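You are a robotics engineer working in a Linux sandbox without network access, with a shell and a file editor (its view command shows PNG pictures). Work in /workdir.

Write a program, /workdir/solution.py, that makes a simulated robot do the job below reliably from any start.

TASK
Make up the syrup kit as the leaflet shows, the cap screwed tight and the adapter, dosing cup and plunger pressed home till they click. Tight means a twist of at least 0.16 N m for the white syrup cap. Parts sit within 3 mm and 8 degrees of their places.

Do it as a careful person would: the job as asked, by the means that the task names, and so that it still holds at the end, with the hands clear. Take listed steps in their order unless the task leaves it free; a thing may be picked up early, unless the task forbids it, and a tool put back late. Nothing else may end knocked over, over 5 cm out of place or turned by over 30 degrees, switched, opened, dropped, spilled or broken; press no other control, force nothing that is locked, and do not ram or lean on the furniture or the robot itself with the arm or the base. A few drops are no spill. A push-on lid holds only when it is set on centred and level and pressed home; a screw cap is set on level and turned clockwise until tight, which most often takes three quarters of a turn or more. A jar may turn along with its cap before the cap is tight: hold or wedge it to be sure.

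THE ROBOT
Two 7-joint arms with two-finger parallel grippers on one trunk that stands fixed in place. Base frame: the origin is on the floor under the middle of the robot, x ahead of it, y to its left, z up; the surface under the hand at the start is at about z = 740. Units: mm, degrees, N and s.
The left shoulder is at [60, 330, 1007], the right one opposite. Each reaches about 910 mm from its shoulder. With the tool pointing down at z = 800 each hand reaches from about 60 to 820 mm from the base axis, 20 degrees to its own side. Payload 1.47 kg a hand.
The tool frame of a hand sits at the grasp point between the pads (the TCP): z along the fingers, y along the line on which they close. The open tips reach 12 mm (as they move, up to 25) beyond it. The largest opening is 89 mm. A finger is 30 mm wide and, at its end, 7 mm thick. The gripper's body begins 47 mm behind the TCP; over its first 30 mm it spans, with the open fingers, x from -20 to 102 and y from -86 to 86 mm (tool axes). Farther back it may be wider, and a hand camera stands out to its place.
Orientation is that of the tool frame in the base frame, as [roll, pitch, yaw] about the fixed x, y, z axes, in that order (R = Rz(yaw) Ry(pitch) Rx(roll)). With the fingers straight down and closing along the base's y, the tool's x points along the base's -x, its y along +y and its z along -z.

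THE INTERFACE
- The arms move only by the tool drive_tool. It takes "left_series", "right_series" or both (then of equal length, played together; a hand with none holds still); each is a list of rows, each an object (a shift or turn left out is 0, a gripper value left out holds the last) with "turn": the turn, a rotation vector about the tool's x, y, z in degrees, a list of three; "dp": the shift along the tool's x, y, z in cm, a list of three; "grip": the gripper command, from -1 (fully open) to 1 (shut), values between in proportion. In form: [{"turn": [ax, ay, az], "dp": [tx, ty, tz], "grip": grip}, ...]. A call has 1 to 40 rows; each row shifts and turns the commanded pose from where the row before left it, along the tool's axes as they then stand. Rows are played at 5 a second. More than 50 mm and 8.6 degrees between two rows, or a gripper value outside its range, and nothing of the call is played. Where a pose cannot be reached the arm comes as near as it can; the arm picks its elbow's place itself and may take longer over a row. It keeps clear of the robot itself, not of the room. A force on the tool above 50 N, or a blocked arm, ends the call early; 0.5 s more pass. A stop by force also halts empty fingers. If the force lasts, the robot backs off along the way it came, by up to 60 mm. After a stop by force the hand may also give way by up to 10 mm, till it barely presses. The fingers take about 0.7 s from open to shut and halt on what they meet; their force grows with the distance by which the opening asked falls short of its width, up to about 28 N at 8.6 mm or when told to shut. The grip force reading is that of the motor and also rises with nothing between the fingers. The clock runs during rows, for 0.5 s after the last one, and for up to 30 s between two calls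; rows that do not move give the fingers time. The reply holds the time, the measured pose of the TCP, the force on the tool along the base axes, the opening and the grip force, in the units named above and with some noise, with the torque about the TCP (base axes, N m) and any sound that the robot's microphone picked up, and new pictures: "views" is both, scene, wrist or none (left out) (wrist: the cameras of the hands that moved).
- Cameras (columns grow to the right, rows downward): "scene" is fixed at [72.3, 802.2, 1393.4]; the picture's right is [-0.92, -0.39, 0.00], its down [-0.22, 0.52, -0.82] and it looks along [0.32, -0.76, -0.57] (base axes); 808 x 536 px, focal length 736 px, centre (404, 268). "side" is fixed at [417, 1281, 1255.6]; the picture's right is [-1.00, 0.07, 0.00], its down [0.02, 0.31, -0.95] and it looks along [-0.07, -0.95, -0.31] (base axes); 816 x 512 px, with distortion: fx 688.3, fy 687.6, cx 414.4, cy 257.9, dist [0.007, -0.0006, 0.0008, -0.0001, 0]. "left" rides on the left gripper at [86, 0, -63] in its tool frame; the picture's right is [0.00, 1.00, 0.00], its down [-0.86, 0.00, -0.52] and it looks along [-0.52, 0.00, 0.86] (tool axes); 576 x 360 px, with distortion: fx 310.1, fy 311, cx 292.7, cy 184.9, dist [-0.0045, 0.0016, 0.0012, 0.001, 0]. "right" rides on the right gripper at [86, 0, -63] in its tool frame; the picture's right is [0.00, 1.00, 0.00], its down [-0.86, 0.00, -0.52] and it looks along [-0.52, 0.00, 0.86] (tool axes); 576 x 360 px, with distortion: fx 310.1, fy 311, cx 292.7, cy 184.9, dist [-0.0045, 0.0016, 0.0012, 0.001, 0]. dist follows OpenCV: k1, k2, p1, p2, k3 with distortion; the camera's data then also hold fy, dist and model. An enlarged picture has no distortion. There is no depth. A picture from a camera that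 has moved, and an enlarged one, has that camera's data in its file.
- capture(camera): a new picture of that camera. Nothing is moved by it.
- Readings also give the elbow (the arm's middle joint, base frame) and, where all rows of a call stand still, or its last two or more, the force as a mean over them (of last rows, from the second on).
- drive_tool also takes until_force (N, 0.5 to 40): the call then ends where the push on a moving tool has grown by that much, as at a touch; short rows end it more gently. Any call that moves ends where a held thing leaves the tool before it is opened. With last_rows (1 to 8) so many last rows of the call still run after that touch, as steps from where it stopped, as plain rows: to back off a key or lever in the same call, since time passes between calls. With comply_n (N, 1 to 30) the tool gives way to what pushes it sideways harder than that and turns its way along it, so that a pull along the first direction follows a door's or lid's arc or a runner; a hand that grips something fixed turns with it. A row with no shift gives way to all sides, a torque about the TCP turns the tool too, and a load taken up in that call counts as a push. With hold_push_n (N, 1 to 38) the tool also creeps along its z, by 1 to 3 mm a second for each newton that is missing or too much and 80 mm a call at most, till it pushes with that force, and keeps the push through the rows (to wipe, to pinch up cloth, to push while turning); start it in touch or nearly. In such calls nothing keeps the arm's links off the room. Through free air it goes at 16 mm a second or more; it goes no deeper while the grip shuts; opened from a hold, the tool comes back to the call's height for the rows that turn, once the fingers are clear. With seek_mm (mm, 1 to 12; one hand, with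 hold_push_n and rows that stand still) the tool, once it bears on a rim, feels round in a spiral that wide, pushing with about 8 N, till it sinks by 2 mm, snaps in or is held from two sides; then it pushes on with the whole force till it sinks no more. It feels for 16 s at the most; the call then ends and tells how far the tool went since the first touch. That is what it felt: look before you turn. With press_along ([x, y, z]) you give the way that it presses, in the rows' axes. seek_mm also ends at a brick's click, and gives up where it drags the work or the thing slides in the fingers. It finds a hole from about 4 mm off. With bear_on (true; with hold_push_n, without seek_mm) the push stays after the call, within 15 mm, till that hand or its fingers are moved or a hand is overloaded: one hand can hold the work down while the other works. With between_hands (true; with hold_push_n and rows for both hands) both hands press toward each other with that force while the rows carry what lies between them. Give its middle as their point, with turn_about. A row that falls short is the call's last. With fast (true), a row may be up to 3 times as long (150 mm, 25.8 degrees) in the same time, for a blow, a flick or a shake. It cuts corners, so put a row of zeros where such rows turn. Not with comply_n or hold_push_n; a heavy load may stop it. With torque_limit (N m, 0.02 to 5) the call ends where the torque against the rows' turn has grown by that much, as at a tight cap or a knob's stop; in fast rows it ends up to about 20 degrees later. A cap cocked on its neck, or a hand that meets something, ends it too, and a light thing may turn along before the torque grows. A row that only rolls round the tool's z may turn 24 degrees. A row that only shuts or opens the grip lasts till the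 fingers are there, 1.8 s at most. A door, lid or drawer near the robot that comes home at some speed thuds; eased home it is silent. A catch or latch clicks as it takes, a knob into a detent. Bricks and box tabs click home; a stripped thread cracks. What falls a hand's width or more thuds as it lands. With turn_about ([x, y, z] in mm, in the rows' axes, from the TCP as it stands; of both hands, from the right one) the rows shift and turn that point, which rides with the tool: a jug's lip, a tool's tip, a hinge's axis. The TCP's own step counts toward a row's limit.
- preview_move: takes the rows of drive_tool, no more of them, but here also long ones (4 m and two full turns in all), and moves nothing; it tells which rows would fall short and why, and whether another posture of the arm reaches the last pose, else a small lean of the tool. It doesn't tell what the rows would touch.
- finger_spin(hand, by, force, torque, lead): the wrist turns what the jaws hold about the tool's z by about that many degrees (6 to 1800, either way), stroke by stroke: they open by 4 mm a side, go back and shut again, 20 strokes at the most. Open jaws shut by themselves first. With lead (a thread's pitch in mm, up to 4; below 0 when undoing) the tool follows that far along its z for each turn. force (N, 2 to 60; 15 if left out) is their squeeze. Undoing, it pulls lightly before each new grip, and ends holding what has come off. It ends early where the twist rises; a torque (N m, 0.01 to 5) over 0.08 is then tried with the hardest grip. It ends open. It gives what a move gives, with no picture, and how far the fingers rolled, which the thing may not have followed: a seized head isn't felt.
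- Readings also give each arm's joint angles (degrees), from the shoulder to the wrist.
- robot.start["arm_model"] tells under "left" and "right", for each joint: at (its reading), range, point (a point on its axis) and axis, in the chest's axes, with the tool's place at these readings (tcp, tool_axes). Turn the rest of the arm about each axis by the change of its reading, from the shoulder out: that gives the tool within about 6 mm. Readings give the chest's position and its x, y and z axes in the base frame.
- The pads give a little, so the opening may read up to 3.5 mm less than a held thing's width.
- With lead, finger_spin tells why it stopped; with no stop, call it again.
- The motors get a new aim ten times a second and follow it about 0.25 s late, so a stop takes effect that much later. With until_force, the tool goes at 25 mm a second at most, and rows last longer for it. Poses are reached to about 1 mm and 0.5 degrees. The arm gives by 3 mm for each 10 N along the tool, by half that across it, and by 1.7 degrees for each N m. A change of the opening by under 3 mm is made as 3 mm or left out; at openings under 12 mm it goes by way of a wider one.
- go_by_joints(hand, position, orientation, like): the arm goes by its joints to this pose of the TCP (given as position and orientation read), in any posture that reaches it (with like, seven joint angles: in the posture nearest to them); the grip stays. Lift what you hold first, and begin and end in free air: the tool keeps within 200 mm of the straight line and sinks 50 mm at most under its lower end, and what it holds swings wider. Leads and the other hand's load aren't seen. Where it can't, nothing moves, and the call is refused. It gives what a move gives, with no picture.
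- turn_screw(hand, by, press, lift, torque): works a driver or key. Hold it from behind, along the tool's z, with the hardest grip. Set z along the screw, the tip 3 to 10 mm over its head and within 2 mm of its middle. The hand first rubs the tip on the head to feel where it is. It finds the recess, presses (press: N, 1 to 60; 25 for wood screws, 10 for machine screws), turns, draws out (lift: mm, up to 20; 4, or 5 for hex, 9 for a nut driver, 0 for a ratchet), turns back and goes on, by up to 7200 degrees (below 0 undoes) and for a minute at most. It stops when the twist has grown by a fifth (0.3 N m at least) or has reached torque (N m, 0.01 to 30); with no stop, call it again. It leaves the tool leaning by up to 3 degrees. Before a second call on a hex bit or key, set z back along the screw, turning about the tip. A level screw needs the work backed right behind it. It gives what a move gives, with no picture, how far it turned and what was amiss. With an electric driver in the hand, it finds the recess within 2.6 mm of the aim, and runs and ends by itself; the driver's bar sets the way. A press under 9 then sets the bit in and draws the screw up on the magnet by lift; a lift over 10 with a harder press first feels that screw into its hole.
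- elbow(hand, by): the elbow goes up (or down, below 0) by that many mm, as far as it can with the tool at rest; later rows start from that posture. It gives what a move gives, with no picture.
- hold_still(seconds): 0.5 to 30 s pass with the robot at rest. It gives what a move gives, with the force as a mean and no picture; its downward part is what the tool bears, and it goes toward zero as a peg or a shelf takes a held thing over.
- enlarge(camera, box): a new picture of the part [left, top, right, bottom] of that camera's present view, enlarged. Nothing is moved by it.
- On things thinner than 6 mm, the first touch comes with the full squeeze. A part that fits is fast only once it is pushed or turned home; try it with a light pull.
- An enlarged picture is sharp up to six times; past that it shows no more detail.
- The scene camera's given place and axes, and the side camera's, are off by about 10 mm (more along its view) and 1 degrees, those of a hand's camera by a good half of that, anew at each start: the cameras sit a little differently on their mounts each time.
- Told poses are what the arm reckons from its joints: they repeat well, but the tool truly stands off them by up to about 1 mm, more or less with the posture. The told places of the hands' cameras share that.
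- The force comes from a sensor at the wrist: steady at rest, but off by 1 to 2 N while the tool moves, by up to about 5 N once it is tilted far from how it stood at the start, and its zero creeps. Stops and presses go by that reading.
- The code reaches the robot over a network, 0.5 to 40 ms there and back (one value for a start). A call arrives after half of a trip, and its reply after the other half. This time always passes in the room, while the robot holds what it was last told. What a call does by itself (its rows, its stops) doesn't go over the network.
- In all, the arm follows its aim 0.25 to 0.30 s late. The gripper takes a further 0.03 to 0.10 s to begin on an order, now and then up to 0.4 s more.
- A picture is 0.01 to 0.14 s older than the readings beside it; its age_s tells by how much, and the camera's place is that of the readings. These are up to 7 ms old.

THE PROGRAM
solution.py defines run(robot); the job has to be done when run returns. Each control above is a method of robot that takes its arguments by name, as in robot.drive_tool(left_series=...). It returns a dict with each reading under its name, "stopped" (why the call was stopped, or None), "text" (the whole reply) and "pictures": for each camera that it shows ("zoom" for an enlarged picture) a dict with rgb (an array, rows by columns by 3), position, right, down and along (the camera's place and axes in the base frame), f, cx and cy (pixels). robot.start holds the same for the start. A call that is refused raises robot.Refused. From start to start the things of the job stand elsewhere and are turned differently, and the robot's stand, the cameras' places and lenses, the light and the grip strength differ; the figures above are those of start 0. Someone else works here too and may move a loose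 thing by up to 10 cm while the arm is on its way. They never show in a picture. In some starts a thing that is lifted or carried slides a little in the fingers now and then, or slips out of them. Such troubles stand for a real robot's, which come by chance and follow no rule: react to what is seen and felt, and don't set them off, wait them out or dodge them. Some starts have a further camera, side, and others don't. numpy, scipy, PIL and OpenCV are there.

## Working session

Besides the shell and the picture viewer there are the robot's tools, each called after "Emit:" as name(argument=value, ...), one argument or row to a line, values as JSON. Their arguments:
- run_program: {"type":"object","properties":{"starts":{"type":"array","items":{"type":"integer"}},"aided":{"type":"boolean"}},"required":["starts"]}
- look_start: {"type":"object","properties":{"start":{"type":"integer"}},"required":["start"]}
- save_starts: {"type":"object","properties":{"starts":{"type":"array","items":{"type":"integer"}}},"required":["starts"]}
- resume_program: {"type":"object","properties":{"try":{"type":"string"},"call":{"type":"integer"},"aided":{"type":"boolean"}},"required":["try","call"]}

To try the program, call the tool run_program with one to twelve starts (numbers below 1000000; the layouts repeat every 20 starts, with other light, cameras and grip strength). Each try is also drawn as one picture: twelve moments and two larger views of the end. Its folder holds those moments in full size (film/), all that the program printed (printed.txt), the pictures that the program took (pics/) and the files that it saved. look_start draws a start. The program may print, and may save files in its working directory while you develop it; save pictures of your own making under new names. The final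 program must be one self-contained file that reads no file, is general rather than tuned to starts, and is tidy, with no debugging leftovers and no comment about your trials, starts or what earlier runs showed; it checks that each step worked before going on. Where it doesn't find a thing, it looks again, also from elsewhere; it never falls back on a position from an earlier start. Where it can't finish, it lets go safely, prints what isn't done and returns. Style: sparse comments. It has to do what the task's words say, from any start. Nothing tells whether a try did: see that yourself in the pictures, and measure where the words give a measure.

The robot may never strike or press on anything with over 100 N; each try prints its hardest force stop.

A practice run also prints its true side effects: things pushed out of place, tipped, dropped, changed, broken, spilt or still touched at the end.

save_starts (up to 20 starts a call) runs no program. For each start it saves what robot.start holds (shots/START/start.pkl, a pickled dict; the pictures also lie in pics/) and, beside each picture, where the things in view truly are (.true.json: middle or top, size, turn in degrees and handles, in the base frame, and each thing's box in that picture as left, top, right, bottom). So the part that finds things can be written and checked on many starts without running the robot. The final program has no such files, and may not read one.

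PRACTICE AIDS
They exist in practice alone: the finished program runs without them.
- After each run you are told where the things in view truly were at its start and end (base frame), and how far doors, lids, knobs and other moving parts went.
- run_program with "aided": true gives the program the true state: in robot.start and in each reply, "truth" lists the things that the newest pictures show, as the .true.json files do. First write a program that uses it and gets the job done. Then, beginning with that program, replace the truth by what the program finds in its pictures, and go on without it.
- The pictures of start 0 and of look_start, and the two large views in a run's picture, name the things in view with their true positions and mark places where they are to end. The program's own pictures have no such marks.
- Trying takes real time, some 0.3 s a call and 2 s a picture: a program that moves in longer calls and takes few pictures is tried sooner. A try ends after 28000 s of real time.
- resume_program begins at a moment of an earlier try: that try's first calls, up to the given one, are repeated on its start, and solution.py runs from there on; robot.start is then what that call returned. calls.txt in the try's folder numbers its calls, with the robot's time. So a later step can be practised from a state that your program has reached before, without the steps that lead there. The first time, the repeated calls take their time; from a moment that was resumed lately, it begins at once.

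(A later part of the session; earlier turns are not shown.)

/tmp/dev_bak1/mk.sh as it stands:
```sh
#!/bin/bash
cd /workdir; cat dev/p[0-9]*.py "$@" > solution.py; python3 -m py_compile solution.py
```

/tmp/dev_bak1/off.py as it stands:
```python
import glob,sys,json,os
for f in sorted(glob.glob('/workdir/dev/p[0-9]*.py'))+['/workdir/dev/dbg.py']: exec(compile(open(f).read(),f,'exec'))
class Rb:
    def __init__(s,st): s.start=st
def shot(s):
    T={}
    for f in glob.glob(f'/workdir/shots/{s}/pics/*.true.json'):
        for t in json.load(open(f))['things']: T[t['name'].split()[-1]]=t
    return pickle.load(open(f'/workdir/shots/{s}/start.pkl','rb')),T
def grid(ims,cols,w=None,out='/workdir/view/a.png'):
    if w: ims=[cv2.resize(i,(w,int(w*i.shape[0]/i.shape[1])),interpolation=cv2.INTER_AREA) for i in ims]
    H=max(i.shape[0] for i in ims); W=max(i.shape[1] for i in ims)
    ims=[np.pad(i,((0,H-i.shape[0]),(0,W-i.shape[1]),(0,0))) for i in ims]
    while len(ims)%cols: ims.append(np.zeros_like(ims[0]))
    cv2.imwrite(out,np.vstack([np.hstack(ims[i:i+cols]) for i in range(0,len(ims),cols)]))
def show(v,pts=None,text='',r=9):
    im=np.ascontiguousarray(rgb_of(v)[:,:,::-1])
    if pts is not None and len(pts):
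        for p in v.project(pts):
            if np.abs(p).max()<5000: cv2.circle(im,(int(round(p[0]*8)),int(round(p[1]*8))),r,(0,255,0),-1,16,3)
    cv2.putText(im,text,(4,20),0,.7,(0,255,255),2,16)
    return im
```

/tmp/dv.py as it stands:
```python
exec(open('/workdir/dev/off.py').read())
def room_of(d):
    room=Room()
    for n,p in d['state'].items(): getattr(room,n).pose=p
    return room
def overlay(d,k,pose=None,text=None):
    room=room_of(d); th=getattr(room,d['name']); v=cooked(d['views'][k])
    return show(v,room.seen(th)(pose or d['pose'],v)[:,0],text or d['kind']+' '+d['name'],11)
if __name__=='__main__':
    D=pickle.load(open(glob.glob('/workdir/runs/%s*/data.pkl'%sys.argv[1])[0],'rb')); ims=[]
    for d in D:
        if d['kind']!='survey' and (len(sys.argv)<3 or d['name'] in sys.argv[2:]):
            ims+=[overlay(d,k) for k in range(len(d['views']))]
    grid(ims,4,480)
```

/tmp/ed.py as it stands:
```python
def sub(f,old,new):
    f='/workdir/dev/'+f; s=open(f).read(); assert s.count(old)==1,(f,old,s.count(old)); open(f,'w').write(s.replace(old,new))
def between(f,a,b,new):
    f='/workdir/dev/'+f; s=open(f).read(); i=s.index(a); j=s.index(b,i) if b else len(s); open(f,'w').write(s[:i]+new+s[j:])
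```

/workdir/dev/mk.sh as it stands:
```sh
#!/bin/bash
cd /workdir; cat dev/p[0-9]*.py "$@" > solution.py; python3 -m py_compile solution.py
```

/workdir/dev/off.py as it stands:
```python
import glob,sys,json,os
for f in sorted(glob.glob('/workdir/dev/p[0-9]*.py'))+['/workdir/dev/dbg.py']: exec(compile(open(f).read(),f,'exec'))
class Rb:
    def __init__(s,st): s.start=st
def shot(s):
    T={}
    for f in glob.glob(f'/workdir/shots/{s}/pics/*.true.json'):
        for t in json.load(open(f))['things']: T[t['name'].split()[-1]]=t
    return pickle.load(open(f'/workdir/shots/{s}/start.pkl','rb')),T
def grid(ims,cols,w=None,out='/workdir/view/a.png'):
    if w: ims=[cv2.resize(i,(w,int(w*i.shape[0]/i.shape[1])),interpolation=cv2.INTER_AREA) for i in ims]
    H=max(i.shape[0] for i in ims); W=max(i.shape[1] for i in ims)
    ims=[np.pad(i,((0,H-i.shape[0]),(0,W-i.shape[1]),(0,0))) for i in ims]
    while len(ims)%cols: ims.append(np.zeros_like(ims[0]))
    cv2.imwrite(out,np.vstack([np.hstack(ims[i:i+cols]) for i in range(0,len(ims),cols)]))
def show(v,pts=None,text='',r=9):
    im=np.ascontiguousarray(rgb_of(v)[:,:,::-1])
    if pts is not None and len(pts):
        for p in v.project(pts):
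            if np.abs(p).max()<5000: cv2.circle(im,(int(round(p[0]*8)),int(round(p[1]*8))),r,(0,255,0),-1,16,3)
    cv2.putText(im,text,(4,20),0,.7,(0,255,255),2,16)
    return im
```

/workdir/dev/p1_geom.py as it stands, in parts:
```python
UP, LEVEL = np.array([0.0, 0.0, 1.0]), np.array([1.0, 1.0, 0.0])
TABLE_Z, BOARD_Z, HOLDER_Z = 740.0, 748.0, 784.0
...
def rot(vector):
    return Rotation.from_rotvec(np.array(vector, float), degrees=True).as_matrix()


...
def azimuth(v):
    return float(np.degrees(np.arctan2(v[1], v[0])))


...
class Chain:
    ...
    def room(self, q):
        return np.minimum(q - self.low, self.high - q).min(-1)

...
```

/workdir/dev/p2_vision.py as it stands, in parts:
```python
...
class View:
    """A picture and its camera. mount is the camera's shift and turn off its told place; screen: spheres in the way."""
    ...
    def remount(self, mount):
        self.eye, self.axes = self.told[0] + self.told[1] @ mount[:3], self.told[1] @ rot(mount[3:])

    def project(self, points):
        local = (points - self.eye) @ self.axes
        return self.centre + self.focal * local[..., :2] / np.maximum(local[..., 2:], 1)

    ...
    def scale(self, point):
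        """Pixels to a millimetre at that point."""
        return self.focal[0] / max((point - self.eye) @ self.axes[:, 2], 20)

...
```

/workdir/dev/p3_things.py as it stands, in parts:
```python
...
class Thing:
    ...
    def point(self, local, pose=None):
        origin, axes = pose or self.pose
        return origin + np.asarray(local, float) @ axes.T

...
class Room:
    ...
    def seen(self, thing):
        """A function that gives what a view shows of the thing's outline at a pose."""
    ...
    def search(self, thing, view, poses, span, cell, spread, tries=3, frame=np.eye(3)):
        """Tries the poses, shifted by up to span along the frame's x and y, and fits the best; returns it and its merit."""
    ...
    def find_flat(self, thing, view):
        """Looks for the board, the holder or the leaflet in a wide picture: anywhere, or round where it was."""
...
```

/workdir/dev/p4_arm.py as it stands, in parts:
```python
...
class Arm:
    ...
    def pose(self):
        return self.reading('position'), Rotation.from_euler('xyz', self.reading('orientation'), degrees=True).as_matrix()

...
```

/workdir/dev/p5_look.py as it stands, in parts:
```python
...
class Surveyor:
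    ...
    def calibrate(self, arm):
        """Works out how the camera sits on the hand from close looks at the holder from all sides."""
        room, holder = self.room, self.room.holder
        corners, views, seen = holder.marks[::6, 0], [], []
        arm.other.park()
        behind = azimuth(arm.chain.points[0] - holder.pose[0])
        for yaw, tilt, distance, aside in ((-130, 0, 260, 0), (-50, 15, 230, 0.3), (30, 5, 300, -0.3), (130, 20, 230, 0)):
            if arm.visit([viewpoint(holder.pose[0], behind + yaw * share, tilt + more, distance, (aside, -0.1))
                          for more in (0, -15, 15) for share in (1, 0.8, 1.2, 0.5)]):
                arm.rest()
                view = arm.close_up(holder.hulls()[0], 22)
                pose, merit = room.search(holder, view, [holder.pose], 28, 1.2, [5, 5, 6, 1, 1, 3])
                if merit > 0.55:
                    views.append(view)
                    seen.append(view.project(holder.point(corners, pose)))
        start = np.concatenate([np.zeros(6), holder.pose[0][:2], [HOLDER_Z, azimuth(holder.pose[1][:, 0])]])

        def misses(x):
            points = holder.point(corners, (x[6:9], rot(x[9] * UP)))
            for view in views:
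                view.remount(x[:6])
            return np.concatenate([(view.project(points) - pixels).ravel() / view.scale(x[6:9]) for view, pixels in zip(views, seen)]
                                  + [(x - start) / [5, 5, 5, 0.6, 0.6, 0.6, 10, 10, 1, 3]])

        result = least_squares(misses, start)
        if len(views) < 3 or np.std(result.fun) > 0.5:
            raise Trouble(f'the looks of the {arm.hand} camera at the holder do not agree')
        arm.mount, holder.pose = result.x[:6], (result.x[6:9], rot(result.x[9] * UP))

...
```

Emit:
run_program(
  starts=[100,101,103,104,106,107,111,112,115,116,117,119],
)

```text
start 100: the program ran to its end; ended at 783 s after 577 calls; force stops 0; side effects: none; picture: runs/038_start100/film.png
truly, at the start (base frame, mm): beige kit holder middle [421.0, 50.0, 766.0], turned -89.0 degrees; brown syrup bottle middle [322.0, 169.0, 795.0], turned 101.0 degrees; oral syringe barrel middle [283.0, 34.0, 758.0], turned -140.0 degrees; teal neck adapter middle [507.0, 226.0, 754.0], turned 49.0 degrees; white syrup cap middle [401.0, 362.0, 758.0], turned -125.0 degrees; clear dosing cup middle [551.0, -127.0, 756.0], turned 5.0 degrees; purple plunger middle [353.0, -126.0, 788.0], turned -89.0 degrees; syrup work board middle [391.0, 50.0, 757.0], turned -89.0 degrees; syrup leaflet middle [709.0, 1.0, 873.0], turned -88.0 degrees
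truly, at the end (base frame, mm): beige kit holder middle [423.0, 50.0, 766.0], turned -94.0 degrees; brown syrup bottle middle [426.0, 72.0, 799.0], turned -172.0 degrees; oral syringe barrel middle [421.0, 17.0, 790.0], turned -165.0 degrees; teal neck adapter middle [426.0, 72.0, 841.0], turned 123.0 degrees; white syrup cap middle [426.0, 72.0, 841.0], turned 117.0 degrees; clear dosing cup middle [426.0, 72.0, 842.0], turned -100.0 degrees; purple plunger middle [421.0, 17.0, 803.0], turned -78.0 degrees
The kit is made up.

start 101: the program ran to its end; ended at 735 s after 557 calls; force stops 0; side effects: none; picture: runs/038_start101/film.png
truly, at the start (base frame, mm): beige kit holder middle [411.0, -91.0, 766.0], turned -86.0 degrees; brown syrup bottle middle [504.0, -94.0, 795.0], turned -26.0 degrees; oral syringe barrel middle [528.0, 41.0, 755.0], turned 41.0 degrees; teal neck adapter middle [432.0, -178.0, 754.0], turned -78.0 degrees; white syrup cap middle [332.0, -109.0, 758.0], turned 62.0 degrees; clear dosing cup middle [486.0, -347.0, 759.0], turned -117.0 degrees; purple plunger middle [354.0, -270.0, 788.0], turned -86.0 degrees; syrup work board middle [381.0, -93.0, 757.0], turned -86.0 degrees; syrup leaflet middle [673.0, -6.0, 873.0], turned -89.0 degrees
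truly, at the end (base frame, mm): beige kit holder middle [412.0, -87.0, 766.0], turned -87.0 degrees; brown syrup bottle middle [412.0, -65.0, 799.0], turned -63.0 degrees; oral syringe barrel middle [414.0, -120.0, 790.0], turned -85.0 degrees; teal neck adapter middle [412.0, -65.0, 841.0], turned -155.0 degrees; white syrup cap middle [412.0, -65.0, 841.0], turned -114.0 degrees; clear dosing cup middle [412.0, -65.0, 842.0], turned -87.0 degrees; purple plunger middle [414.0, -120.0, 803.0], turned -71.0 degrees; syrup work board middle [381.0, -93.0, 757.0], turned -86.0 degrees
The kit is made up.

start 103: the program ran to its end; ended at 891 s after 676 calls; force stops 0; side effects: none; picture: runs/038_start103/film.png
truly, at the start (base frame, mm): beige kit holder middle [571.0, -65.0, 766.0], turned -88.0 degrees; brown syrup bottle middle [533.0, 48.0, 795.0], turned 178.0 degrees; oral syringe barrel middle [695.0, -94.0, 755.0], turned 44.0 degrees; teal neck adapter middle [594.0, 214.0, 754.0], turned 43.0 degrees; white syrup cap middle [508.0, 129.0, 758.0], turned 146.0 degrees; clear dosing cup middle [597.0, -283.0, 759.0], turned -39.0 degrees; purple plunger middle [507.0, -243.0, 788.0], turned -88.0 degrees; syrup work board middle [541.0, -67.0, 757.0], turned -88.0 degrees
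truly, at the end (base frame, mm): beige kit holder middle [573.0, -68.0, 766.0], turned -90.0 degrees; brown syrup bottle middle [574.0, -46.0, 799.0], turned 168.0 degrees; oral syringe barrel middle [573.0, -102.0, 790.0], turned -135.0 degrees; teal neck adapter middle [574.0, -46.0, 841.0], turned 16.0 degrees; white syrup cap middle [574.0, -46.0, 841.0], turned -45.0 degrees; clear dosing cup middle [574.0, -46.0, 842.0], turned -10.0 degrees; purple plunger middle [573.0, -102.0, 803.0], turned -72.0 degrees
Setback: the adapter has moved
The kit is made up.

start 104: the program ran to its end; ended at 745 s after 571 calls; force stops 0; side effects: none; picture: runs/038_start104/film.png
truly, at the start (base frame, mm): beige kit holder middle [519.0, -74.0, 766.0], turned -91.0 degrees; brown syrup bottle middle [419.0, 206.0, 795.0], turned 22.0 degrees; oral syringe barrel middle [607.0, -251.0, 758.0], turned -57.0 degrees; teal neck adapter middle [406.0, 6.0, 754.0], turned -147.0 degrees; white syrup cap middle [609.0, 221.0, 758.0], turned 88.0 degrees; clear dosing cup middle [461.0, -337.0, 759.0], turned 40.0 degrees; purple plunger middle [445.0, -248.0, 788.0], turned -91.0 degrees; syrup work board middle [489.0, -73.0, 757.0], turned -91.0 degrees; syrup leaflet middle [801.0, -111.0, 873.0], turned -90.0 degrees
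truly, at the end (base frame, mm): beige kit holder middle [521.0, -74.0, 766.0], turned -93.0 degrees; brown syrup bottle middle [522.0, -52.0, 799.0], turned -32.0 degrees; oral syringe barrel middle [519.0, -107.0, 790.0], turned -79.0 degrees; teal neck adapter middle [522.0, -52.0, 841.0], turned 175.0 degrees; white syrup cap middle [522.0, -52.0, 841.0], turned -135.0 degrees; clear dosing cup middle [522.0, -52.0, 842.0], turned 85.0 degrees; purple plunger middle [519.0, -107.0, 803.0], turned -76.0 degrees
The kit is made up.

start 106: the program ran to its end; ended at 709 s after 537 calls; force stops 0; side effects: none; picture: runs/038_start106/film.png
truly, at the start (base frame, mm): beige kit holder middle [470.0, -107.0, 766.0], turned -88.0 degrees; brown syrup bottle middle [567.0, 40.0, 795.0], turned 159.0 degrees; oral syringe barrel middle [605.0, -279.0, 753.0], turned -42.0 degrees; teal neck adapter middle [505.0, -1.0, 754.0], turned 90.0 degrees; white syrup cap middle [369.0, -28.0, 758.0], turned 128.0 degrees; clear dosing cup middle [476.0, -414.0, 759.0], turned 80.0 degrees; purple plunger middle [406.0, -284.0, 788.0], turned -88.0 degrees; syrup work board middle [440.0, -108.0, 757.0], turned -88.0 degrees; syrup leaflet middle [739.0, -48.0, 873.0], turned -89.0 degrees
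truly, at the end (base frame, mm): beige kit holder middle [474.0, -105.0, 766.0], turned -91.0 degrees; brown syrup bottle middle [475.0, -83.0, 799.0], turned 137.0 degrees; oral syringe barrel middle [473.0, -140.0, 790.0], turned -153.0 degrees; teal neck adapter middle [475.0, -83.0, 841.0], turned 66.0 degrees; white syrup cap middle [475.0, -83.0, 841.0], turned -77.0 degrees; clear dosing cup middle [475.0, -83.0, 842.0], turned 121.0 degrees; purple plunger middle [473.0, -140.0, 803.0], turned -73.0 degrees
The kit is made up.

start 107: the program ran to its end; ended at 1057 s after 777 calls; force stops 0; side effects: none; picture: runs/038_start107/film.png
truly, at the start (base frame, mm): beige kit holder middle [408.0, 170.0, 766.0], turned -89.0 degrees; brown syrup bottle middle [261.0, 404.0, 795.0], turned 171.0 degrees; oral syringe barrel middle [487.0, 84.0, 758.0], turned -167.0 degrees; teal neck adapter middle [288.0, 328.0, 754.0], turned -3.0 degrees; white syrup cap middle [243.0, 160.0, 758.0], turned -74.0 degrees; clear dosing cup middle [450.0, -149.0, 759.0], turned 34.0 degrees; purple plunger middle [342.0, -6.0, 788.0], turned -89.0 degrees; syrup work board middle [378.0, 170.0, 757.0], turned -89.0 degrees; syrup leaflet middle [727.0, 43.0, 873.0], turned -109.0 degrees
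truly, at the end (base frame, mm): beige kit holder middle [410.0, 166.0, 766.0], turned -90.0 degrees; brown syrup bottle middle [411.0, 187.0, 799.0], turned 46.0 degrees; oral syringe barrel middle [409.0, 133.0, 790.0], turned -105.0 degrees; teal neck adapter middle [411.0, 187.0, 841.0], turned -115.0 degrees; white syrup cap middle [411.0, 187.0, 841.0], turned 48.0 degrees; clear dosing cup middle [411.0, 187.0, 842.0], turned 62.0 degrees; purple plunger middle [409.0, 133.0, 803.0], turned -74.0 degrees; syrup work board middle [378.0, 170.0, 757.0], turned -89.0 degrees
Setback: the looks of the left camera at the holder do not agree
Setback: the looks of the left camera at the holder do not agree
Setback: the looks of the left camera at the holder do not agree
Setback: the looks of the left camera at the holder do not agree
Setback: the looks of the left camera at the holder do not agree
The kit is made up.

start 111: the program ran to its end; ended at 871 s after 620 calls; force stops 0; side effects: none; picture: runs/038_start111/film.png
truly, at the start (base frame, mm): beige kit holder middle [534.0, -117.0, 766.0], turned -87.0 degrees; brown syrup bottle middle [564.0, 170.0, 795.0], turned 32.0 degrees; oral syringe barrel middle [611.0, -78.0, 758.0], turned 108.0 degrees; teal neck adapter middle [405.0, 43.0, 754.0], turned 174.0 degrees; white syrup cap middle [651.0, 80.0, 756.0], turned 105.0 degrees; clear dosing cup middle [377.0, -327.0, 759.0], turned 170.0 degrees; purple plunger middle [472.0, -295.0, 788.0], turned -87.0 degrees; syrup work board middle [504.0, -118.0, 757.0], turned -87.0 degrees; red tape gun middle [598.0, 686.0, 769.0], turned 0.0 degrees
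truly, at the end (base frame, mm): beige kit holder middle [540.0, -115.0, 766.0], turned -92.0 degrees; brown syrup bottle middle [542.0, -93.0, 799.0], turned 102.0 degrees; oral syringe barrel middle [539.0, -149.0, 790.0], turned -167.0 degrees; teal neck adapter middle [542.0, -93.0, 841.0], turned -105.0 degrees; white syrup cap middle [542.0, -93.0, 841.0], turned -116.0 degrees; clear dosing cup middle [542.0, -93.0, 842.0], turned -160.0 degrees; purple plunger middle [539.0, -149.0, 803.0], turned -72.0 degrees
The kit is made up.

start 112: the program ran to its end; ended at 743 s after 560 calls; force stops 0; side effects: none; picture: runs/038_start112/film.png
truly, at the start (base frame, mm): beige kit holder middle [451.0, 43.0, 766.0], turned -93.0 degrees; brown syrup bottle middle [352.0, 102.0, 795.0], turned -47.0 degrees; oral syringe barrel middle [423.0, -49.0, 758.0], turned -134.0 degrees; teal neck adapter middle [441.0, 234.0, 754.0], turned -175.0 degrees; white syrup cap middle [376.0, 208.0, 758.0], turned -53.0 degrees; clear dosing cup middle [509.0, -56.0, 759.0], turned 81.0 degrees; purple plunger middle [373.0, -129.0, 788.0], turned -93.0 degrees; syrup work board middle [421.0, 44.0, 757.0], turned -93.0 degrees; syrup leaflet middle [744.0, 62.0, 873.0], turned -87.0 degrees
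truly, at the end (base frame, mm): beige kit holder middle [453.0, 41.0, 766.0], turned -92.0 degrees; brown syrup bottle middle [454.0, 62.0, 799.0], turned -58.0 degrees; oral syringe barrel middle [452.0, 7.0, 790.0], turned 163.0 degrees; teal neck adapter middle [454.0, 62.0, 841.0], turned 143.0 degrees; white syrup cap middle [454.0, 62.0, 841.0], turned 96.0 degrees; clear dosing cup middle [454.0, 62.0, 842.0], turned 97.0 degrees; purple plunger middle [452.0, 7.0, 803.0], turned -79.0 degrees
The kit is made up.

start 115: the program ran to its end; ended at 777 s after 608 calls; force stops 0; side effects: none; picture: runs/038_start115/film.png
truly, at the start (base frame, mm): beige kit holder middle [570.0, 7.0, 766.0], turned -90.0 degrees; brown syrup bottle middle [430.0, 167.0, 795.0], turned 74.0 degrees; oral syringe barrel middle [453.0, 112.0, 758.0], turned -50.0 degrees; teal neck adapter middle [578.0, 106.0, 754.0], turned -128.0 degrees; white syrup cap middle [579.0, -89.0, 758.0], turned 59.0 degrees; clear dosing cup middle [467.0, -24.0, 759.0], turned -137.0 degrees; purple plunger middle [501.0, -169.0, 788.0], turned -90.0 degrees; syrup work board middle [540.0, 7.0, 757.0], turned -90.0 degrees
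truly, at the end (base frame, mm): beige kit holder middle [572.0, 6.0, 766.0], turned -94.0 degrees; brown syrup bottle middle [574.0, 27.0, 799.0], turned 136.0 degrees; oral syringe barrel middle [568.0, -29.0, 790.0], turned -109.0 degrees; teal neck adapter middle [574.0, 27.0, 841.0], turned -172.0 degrees; white syrup cap middle [574.0, 27.0, 841.0], turned -96.0 degrees; clear dosing cup middle [574.0, 27.0, 842.0], turned -121.0 degrees; purple plunger middle [567.0, -30.0, 803.0], turned -75.0 degrees
The kit is made up.

start 116: the program ran to its end; ended at 676 s after 539 calls; force stops 0; side effects: none; picture: runs/038_start116/film.png
truly, at the start (base frame, mm): beige kit holder middle [422.0, 32.0, 766.0], turned -93.0 degrees; brown syrup bottle middle [322.0, 148.0, 795.0], turned 130.0 degrees; oral syringe barrel middle [388.0, -88.0, 758.0], turned 165.0 degrees; teal neck adapter middle [499.0, 55.0, 754.0], turned 122.0 degrees; white syrup cap middle [501.0, 201.0, 758.0], turned -147.0 degrees; clear dosing cup middle [301.0, 5.0, 759.0], turned -40.0 degrees; purple plunger middle [343.0, -139.0, 788.0], turned -93.0 degrees; syrup work board middle [392.0, 34.0, 757.0], turned -93.0 degrees; syrup leaflet middle [720.0, -92.0, 873.0], turned -103.0 degrees
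truly, at the end (base frame, mm): beige kit holder middle [425.0, 31.0, 766.0], turned -94.0 degrees; brown syrup bottle middle [427.0, 52.0, 799.0], turned 93.0 degrees; oral syringe barrel middle [423.0, -2.0, 790.0], turned -116.0 degrees; teal neck adapter middle [427.0, 52.0, 841.0], turned 72.0 degrees; white syrup cap middle [427.0, 52.0, 841.0], turned 5.0 degrees; clear dosing cup middle [427.0, 52.0, 842.0], turned -12.0 degrees; purple plunger middle [423.0, -2.0, 803.0], turned -78.0 degrees
The kit is made up.

start 117: the program ran to its end; ended at 695 s after 529 calls; force stops 0; side effects: none; picture: runs/038_start117/film.png
truly, at the start (base frame, mm): beige kit holder middle [473.0, -91.0, 766.0], turned -88.0 degrees; brown syrup bottle middle [485.0, -231.0, 795.0], turned -146.0 degrees; oral syringe barrel middle [367.0, -177.0, 758.0], turned 139.0 degrees; teal neck adapter middle [377.0, -106.0, 754.0], turned 69.0 degrees; white syrup cap middle [461.0, 165.0, 758.0], turned -29.0 degrees; clear dosing cup middle [447.0, -323.0, 759.0], turned 122.0 degrees; purple plunger middle [409.0, -268.0, 788.0], turned -88.0 degrees; syrup work board middle [443.0, -92.0, 757.0], turned -88.0 degrees; syrup leaflet middle [766.0, -34.0, 873.0], turned -101.0 degrees
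truly, at the end (base frame, mm): beige kit holder middle [475.0, -92.0, 766.0], turned -90.0 degrees; brown syrup bottle middle [475.0, -70.0, 799.0], turned -163.0 degrees; oral syringe barrel middle [475.0, -126.0, 790.0], turned -154.0 degrees; teal neck adapter middle [475.0, -70.0, 841.0], turned 10.0 degrees; white syrup cap middle [475.0, -70.0, 841.0], turned 115.0 degrees; clear dosing cup middle [475.0, -70.0, 842.0], turned -145.0 degrees; purple plunger middle [475.0, -126.0, 803.0], turned -73.0 degrees
The kit is made up.

start 119: the program ran to its end; ended at 786 s after 586 calls; force stops 0; side effects: none; picture: runs/038_start119/film.png
truly, at the start (base frame, mm): beige kit holder middle [406.0, 21.0, 766.0], turned -93.0 degrees; brown syrup bottle middle [454.0, 309.0, 795.0], turned -36.0 degrees; oral syringe barrel middle [469.0, 202.0, 758.0], turned -69.0 degrees; teal neck adapter middle [362.0, 289.0, 754.0], turned 178.0 degrees; white syrup cap middle [280.0, 150.0, 758.0], turned -58.0 degrees; clear dosing cup middle [247.0, -10.0, 759.0], turned 135.0 degrees; purple plunger middle [328.0, -151.0, 788.0], turned -93.0 degrees; syrup work board middle [376.0, 22.0, 757.0], turned -93.0 degrees; syrup leaflet middle [682.0, 25.0, 873.0], turned -85.0 degrees
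truly, at the end (base frame, mm): beige kit holder middle [410.0, 19.0, 766.0], turned -94.0 degrees; brown syrup bottle middle [413.0, 41.0, 799.0], turned -148.0 degrees; oral syringe barrel middle [408.0, -15.0, 790.0], turned 173.0 degrees; teal neck adapter middle [412.0, 41.0, 841.0], turned 79.0 degrees; white syrup cap middle [412.0, 41.0, 841.0], turned 62.0 degrees; clear dosing cup middle [412.0, 41.0, 842.0], turned 151.0 degrees; purple plunger middle [408.0, -15.0, 803.0], turned -78.0 degrees
The kit is made up.
```

```bash
cd /workdir; head -24 runs/038_start107/log.txt | cut -c1-160; ls runs/038_start107/pics | head -40 | tr '\n' ' '; grep -h '^mount' runs/038*/log.txt | tr '\n' ' ' | sed -E 's/ +/ /g'
```

```text
#0 free_hands
Setback: the looks of the left camera at the holder do not agree
#44 free_hands
Setback: the looks of the left camera at the holder do not agree
#84 free_hands
Setback: the looks of the left camera at the holder do not agree
#120 free_hands
Setback: the looks of the left camera at the holder do not agree
#159 free_hands
Setback: the looks of the left camera at the holder do not agree
#198 free_hands
mount [ -3.     6.34 -12.99  -0.51   0.28   0.11] 
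mount [ 5.78  1.79 -0.99 -0.11  0.39  0.5 ] 
#259 find_holder left
   -> [409.01 170.23 782.67] 
#277 find_holder left
   -> [408.49 169.4  783.23] 
#299 find_holder right
   -> [407.86 170.63 783.66] 
#317 find_holder right
   -> [408.23 169.78 782.31] 
#333 survey 52 views
      bottle [0.65] [0.65 0.17 0.16 0.16] [261.22 403.5  841.97] 0  
      adapter [0.74] [0.74 0.23 0.22 0.17] [287.64 327.11 760.53] 0  
000_left.json 000_left.png 000_right.json 000_right.png 000_scene.json 000_scene.png 000_side.json 000_side.png 014_left.json 014_left.png 020_left.json 020_left.png 030_right.json 030_right.png 037_right.json 037_right.png 044_zoom.json 044_zoom.png 047_zoom.json 047_zoom.png 051_zoom.json 051_zoom.png 054_zoom.json 054_zoom.png 067_left.json 067_left.png 072_left.json 072_left.png 080_right.json 080_right.png 085_right.json 085_right.png 092_zoom.json 092_zoom.png 096_zoom.json 096_zoom.png 100_zoom.json 100_zoom.png 103_zoom.json 103_zoom.png mount [-3.81 2.49 8.17 -0.27 -0.35 -0.38] mount [ 1.5 -0.96 0.28 -0.22 -0.31 0.02] mount [ 4.07 6.08 -2.51 0.18 0.34 0.56] mount [ 0.92 -8.51 5.04 0.04 0.58 -0.08] mount [-3.95 -4.75 -8.24 0.13 0.03 -0.02] mount [-1.6 -5.7 -5.91 -0.08 0.38 -0.21] mount [ 4.7 3.97 -4.4 -0.09 0.14 0.46] mount [-5.83 -4.51 -1.26 0.5 -0.03 0.21] mount [-6.36 -7.47 -8.41 0.25 0.06 -0.13] mount [ 1.8 5.44 -5.31 0.13 0.01 -0.03] mount [ -3. 6.34 -12.99 -0.51 0.28 0.11] mount [ 5.78 1.79 -0.99 -0.11 0.39 0.5 ] mount [ -6.07 -0.73 -11.42 0.15 0.1 0.72] mount [-1.4 -0.29 -1.09 -0.27 0.48 0.27] mount [ 2.7 -1.67 2.78 -0.22 -0.15 0.17] mount [-4.01 0.32 -2.2 -0.49 -0.4 -0.68] mount [-4.54 -3.93 -4.28 0.19 0.31 -0.14] mount [-0.15 -1.73 -9.21 -0.12 0.02 0.46] mount [-0.93 5.84 -8.38 -0.21 -0.11 0.61] mount [ 2.88 -0.96 -10.56 0.35 0.09 -0.17] mount [-1.22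 -2.81 0.77 -0.22 -0.21 -0.45] mount [-4.94 -0.23 -0.83 -0.17 -0.37 0.15] mount [-0.34 3.19 -2.01 -0.45 0.39 -0.18] mount [-5.33 -2.95 -5.15 0.02 -0.06 0.07] 
```

```bash
cd /workdir; cat runs/038_start107/pics/044_zoom.json | cut -c1-400; cat > /tmp/cal.py <<'EOF'
exec(open('/tmp/dv.py').read().split("if __name__")[0])
run=sys.argv[1]; room=Room(); holder=room.holder
def load(f):
    d=json.load(open(f)); d['rgb']=cv2.imread(f.replace('.json','.png'))[:,:,::-1]; return View(d,np.zeros(6),np.zeros((0,4)))
F=sorted(glob.glob('/workdir/runs/%s/pics/*.json'%run))[4:]; ims=[]
groups=[]; 
for f in F[:56]:
    z='zoom' in f
    if not groups or (not z and groups[-1][1]): groups.append(([],[]))
    groups[-1][z].append(f)
for wide,zoom in groups[:6]:
    best=max([room.find_flat(holder,load(f)) for f in wide],key=lambda r:r[1]); holder.pose=best[0]
    corners=holder.marks[::6,0]; views=[]; seen=[]; out=[]
    for f in zoom[:4]:
        v=load(f); pose,m=room.search(holder,v,[holder.pose],28,1.2,[5,5,6,1,1,3]); out.append((round(m,2),(pose[0]-holder.pose[0]).round(0)))
        ims.append(show(v,room.seen(holder)(pose,v)[:,0],'%.2f'%m,11))
        if m>0.55: views.append(v); seen.append(v.project(holder.point(corners,pose)))
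    start = np.concatenate([np.zeros(6), holder.pose[0][:2], [HOLDER_Z, azimuth(holder.pose[1][:, 0])]])
    def misses(x):
        points = holder.point(corners, (x[6:9], rot(x[9] * UP)))
        for view in views: view.remount(x[:6])
        return np.concatenate([(view.project(points) - pixels).ravel() / view.scale(x[6:9]) for view, pixels in zip(views, seen)]+ [(x - start) / [5, 5, 5, 0.6, 0.6, 0.6, 10, 10, 1, 3]])
    r=least_squares(misses,start); print(holder.pose[0],best[1],out,'\n   ',r.x,np.std(r.fun),np.std(r.fun[:-10]))
grid(ims[:12],4,480)
EOF
python3 /tmp/cal.py 038_start107
```

```text
{"position": [505.0, 216.8, 1019.0], "right": [0.425, -0.9052, 0.002], "down": [-0.7762, -0.3633, 0.5152], "along": [-0.4657, -0.2206, -0.8571], "f": 642.3, "cx": 286.7, "cy": 265.2, "age_s": 0.024}
[403.49 169.27 784.  ] 0.8552631578947368 [(0.32, array([13.,  2., -5.])), (1.0, array([  6.,   5., -16.])), (0.34, array([-1.,  5., -2.])), (0.3, array([ 4., -7.,  0.]))] 
    [ -1.53   4.53 -13.55  -0.23   0.18   0.08 408.85 173.04 783.43 -88.75] 0.3952683215335047 0.09321395520326327
[400.24 173.04 784.  ] 0.9078947368421053 [(0.3, array([15., -1.,  1.])), (1.0, array([  9.,   2., -16.])), (0.4, array([ 4.,  2., -7.])), (1.0, array([  9., -10., -16.]))] 
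    [ -1.65   7.15 -13.45  -0.4    0.01   0.04 408.91 169.51 783.41 -88.71] 0.31451990588061385 0.04943297677450264
[421.45 166.19 784.  ] 0.7828947368421053 [(0.38, array([-8.,  6., -6.])), (0.99, array([-12.,   8., -16.])), (0.42, array([-16.,   7., -10.])), (0.29, array([-13.,  -4.,  -0.]))] 
    [  1.69   6.01 -13.19  -0.27   0.3    0.1  412.75 172.29 783.43 -88.73] 0.41778875589394165 0.08714855221898105
[400.23 179.07 784.  ] 0.9144736842105263 [(0.37, array([15., -9., -7.])), (0.99, array([  9.,  -4., -16.])), (0.34, array([ 2., -4., -0.])), (0.39, array([  8., -18.,  -7.]))] 
    [ -1.59   2.66 -14.22  -0.16   0.17   0.03 407.87 175.35 783.42 -88.73] 0.40309910755413314 0.09787016798280636
[422.28 170.9  784.  ] 0.7302631578947368 [(0.33, array([-4., -0., -3.])), (0.3, array([-15.,   5.,  -1.])), (0.33, array([-19.,   3.,  -3.])), (1.0, array([-13.,  -8., -16.]))] 
    [ -2.89   3.37 -13.99  -0.19  -0.12  -0.01 411.87 165.25 783.43 -88.7 ] 0.4119785737880978 0.09845821919230259
[400.23 173.18 784.  ] 0.9605263157894737 [(0.36, array([14., -2., -1.])), (0.99, array([  9.,   1., -16.])), (1.0, array([  6.,  -3., -17.])), (1.0, array([  9., -10., -16.]))] 
    [ -2.16   6.9  -13.22  -0.46   0.09   0.14 408.93 169.41 783.37 -88.76] 0.2674688691595838 0.07373664595397629
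```

View /workdir/view/a.png

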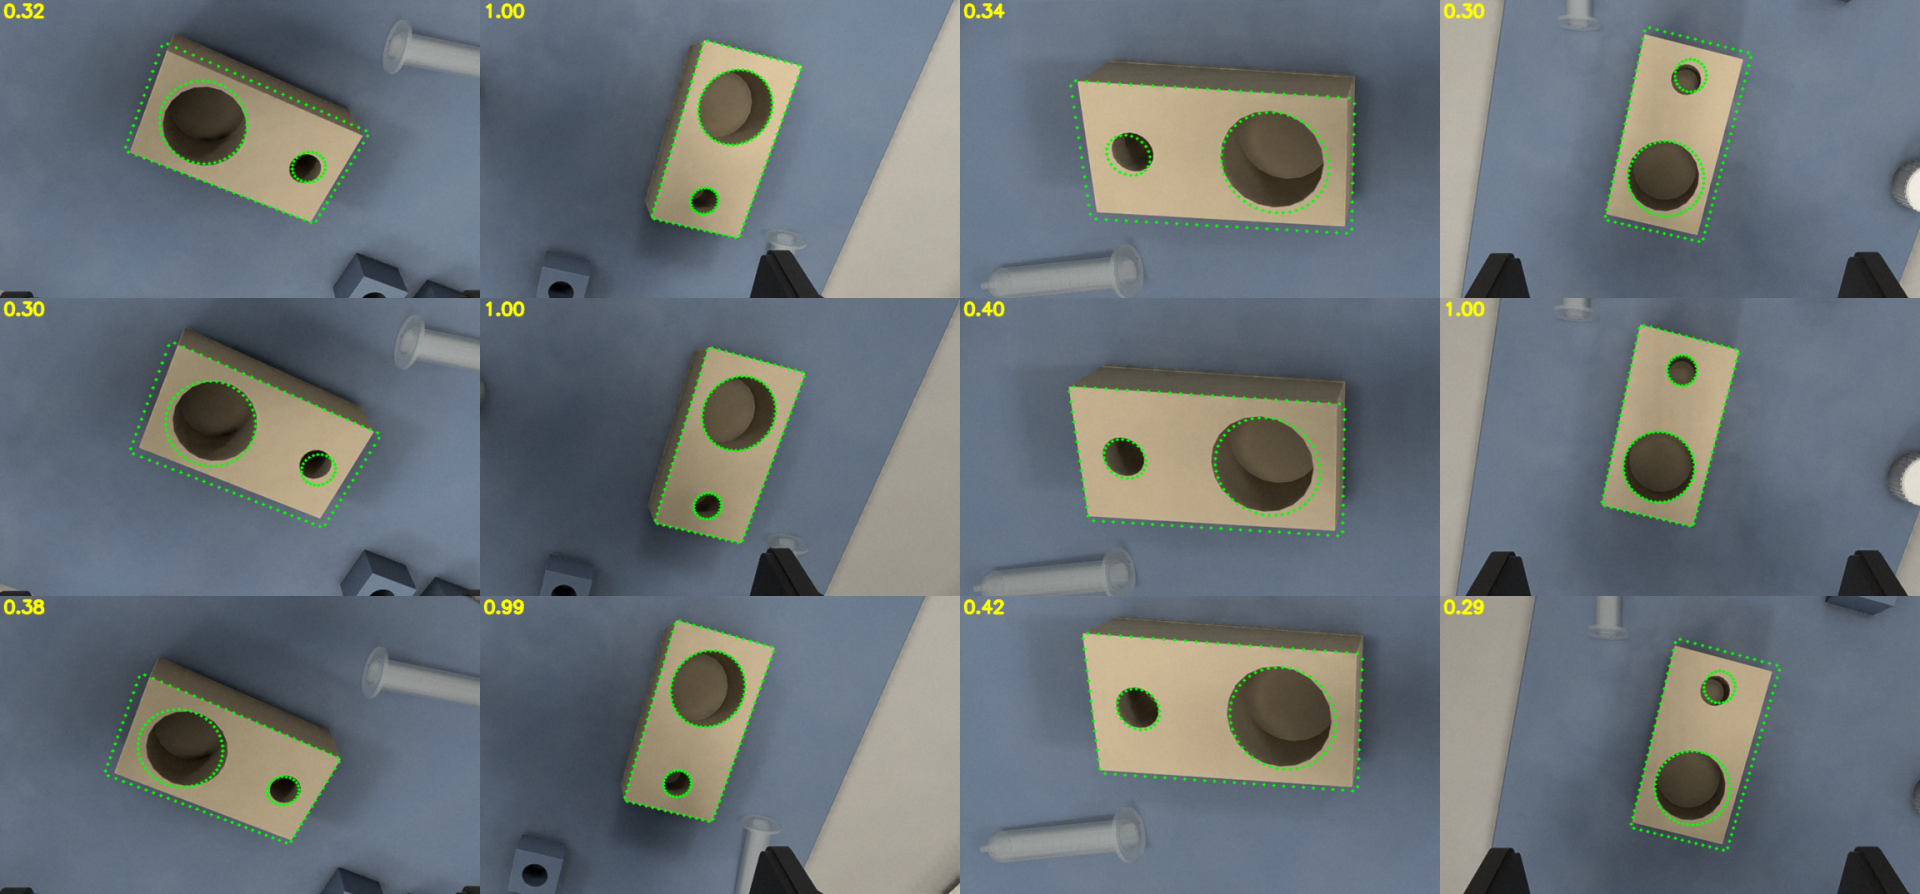

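```bash
cd /workdir; cat > /tmp/e11.py <<'EOF'
exec(open('/tmp/ed.py').read())
sub('p5_look.py','''                pose, merit = room.search(holder, view, [holder.pose], 28, 1.2, [5, 5, 6, 1, 1, 3])
                if merit > 0.55:''','''                poses = [(holder.pose[0] + rise * UP, rot(turn * UP) @ holder.pose[1])
                         for rise in range(-28, 29, 7) for turn in (-3, 0, 3)]
                pose, merit = room.search(holder, view, poses, 36, 1.2, [5, 5, 6, 1, 1, 3])
                if merit > 0.65:''')
sub('p5_look.py','[5, 5, 5, 0.6, 0.6, 0.6, 10, 10, 1, 3]','[5, 5, 7, 0.6, 0.6, 0.6, 10, 10, 1, 3]')
sub('p5_look.py','np.std(result.fun) > 0.5','np.std(result.fun[:-len(start)]) > 0.45')
EOF
python3 /tmp/e11.py; sed -i 's/room.search(holder,v,\[holder.pose\],28,/room.search(holder,v,[(holder.pose[0] + rise * UP, rot(turn * UP) @ holder.pose[1]) for rise in range(-28, 29, 7) for turn in (-3, 0, 3)],36,/; s/\[5, 5, 5, 0.6/[5, 5, 7, 0.6/' /tmp/cal.py; time python3 /tmp/cal.py 038_start107 | sed -E 's/array//g; s/ +/ /g'
```

```text
[403.49 169.27 784. ] 0.8552631578947368 [(1.0, ([ 7., -1., -17.])), (1.0, ([ 6., 5., -16.])), (1.0, ([ 3., 1., -16.])), (1.0, ([ 6., -6., -16.]))] 
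 [ -2.54 6.63 -13.45 -0.52 0.18 0.26 409.03 169.4 783.57 -88.86] 0.19558881710735507 0.0730738251547654
[400.24 173.04 784. ] 0.9078947368421053 [(0.99, ([ 10., -5., -17.])), (1.0, ([ 9., 2., -16.])), (1.0, ([ 7., -2., -16.])), (1.0, ([ 9., -10., -16.]))] 
 [ -2.27 6.71 -13.51 -0.48 0.13 0.22 408.99 169.41 783.33 -88.83] 0.19665018454995117 0.05070712942278522
[421.45 166.19 784. ] 0.7828947368421053 [(1.0, ([-11., 2., -17.])), (0.99, ([-12., 8., -16.])), (1.0, ([-15., 4., -17.])), (1.0, ([-12., -3., -16.]))] 
 [ -1.73 6.64 -13.77 -0.51 0.04 0.15 408.99 169.53 783.67 -88.78] 0.20470828442655079 0.06407608031771864
[400.23 179.07 784. ] 0.9144736842105263 [(1.0, ([ 10., -11., -17.])), (0.99, ([ 9., -4., -16.])), (1.0, ([ 6., -9., -17.])), (1.0, ([ 9., -16., -16.]))] 
 [ -2.44 6.66 -13.4 -0.51 0.15 0.33 408.85 169.42 783.47 -88.93] 0.21208765087676285 0.07236515509069058
[422.28 170.9 784. ] 0.7302631578947368 [(0.98, ([-12., -2., -17.])), (1.0, ([-13., 4., -16.])), (1.0, ([-16., -0., -16.])), (1.0, ([-13., -8., -16.]))] 
 [ -2.28 6.62 -13.71 -0.52 0.12 0.22 408.91 169.45 783.34 -88.85] 0.22502144629494022 0.1004240158441673
[400.23 173.18 784. ] 0.9605263157894737 [(0.99, ([ 10., -5., -17.])), (0.99, ([ 9., 1., -16.])), (1.0, ([ 6., -3., -17.])), (1.0, ([ 9., -10., -16.]))] 
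 [ -2.62 7.15 -13.68 -0.43 0.21 0.08 408.96 169.56 783.7 -88.67] 0.20908073394803325 0.09163027323979038
real	0m5.272s
user	0m5.366s
sys	0m0.112s
```

```bash
cd /workdir; cat > /tmp/low.sh <<'EOF'
#!/bin/bash
# weakest looks, surveys and long seeks of a run
cd /workdir/runs
for f in $1*/log.txt; do sed -E 's/ +/ /g; s/look_in_hand/inh/; s/\[ /[/g' $f | awk -v f=${f%%/*} '
 ($2=="look"||$2=="inh") && $6<0.5 {print f,$1,$2,$3,$4,$6}
 /MISSING/ {print f,$0}
 /^ (bottle|adapter|cap|cup|barrel|plunger) \[0/ {m=$2; gsub(/[][]/,"",m); if (m<0.42) print f,"survey",$1,$2,$3,$4}
 /put_down/ {print f,$0}
 /^#[0-9]+ set_in/ {s=$4}
 /first touch/ {t=$0; sub(/.*touch: /,"",t); if (s!="cup" || t !~ /sank/) print f,"seek",s,substr(t,1,22)}
 /refused/ {print f,substr($0,1,140)}'; done | sed 's/_start/_/' 
EOF
chmod +x /tmp/low.sh; /tmp/low.sh 038
```

```text
038_100 #440 put_down left 
038_101 #420 look r barrel 0.49
038_101 #429 put_down right 
038_101 #434 inh r barrel 0.46
038_103 survey barrel [0.4] [0.4 0.39
038_103 #201 inh l adapter 0.16
038_103 survey barrel [0.38] [0.38 0.37
038_103 seek cup [1.3, 1.3, -0.1]
038_103 #527 look r barrel 0.44
038_103 #534 put_down right 
038_103 #542 inh r barrel 0.44
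038_103 seek barrel [-1.4, -2.1, -18.0] st
038_104 #493 inh r barrel 0.48
038_106 seek cup [1.0, -0.6, 0.0]
038_106 seek barrel [0.8, -2.3, -19.5] sto
038_106 #473 look r barrel 0.46
038_107 #395 put_down left 
038_111 #264 put_down left 
038_111 seek cup [0.8, 1.7, -0.1]
038_111 #502 put_down right 
038_112 #432 put_down left 
038_112 #436 inh l barrel 0.48
038_112 #480 inh r barrel 0.49
038_112 seek barrel [0.6, 0.2, -19.0] stop
038_119 seek barrel [0.7, 0.0, -18.6] stop
```

```bash
cd /workdir; dev/mk.sh dev/dbg.py dev/dbg2.py
```

```text
(no output)
```

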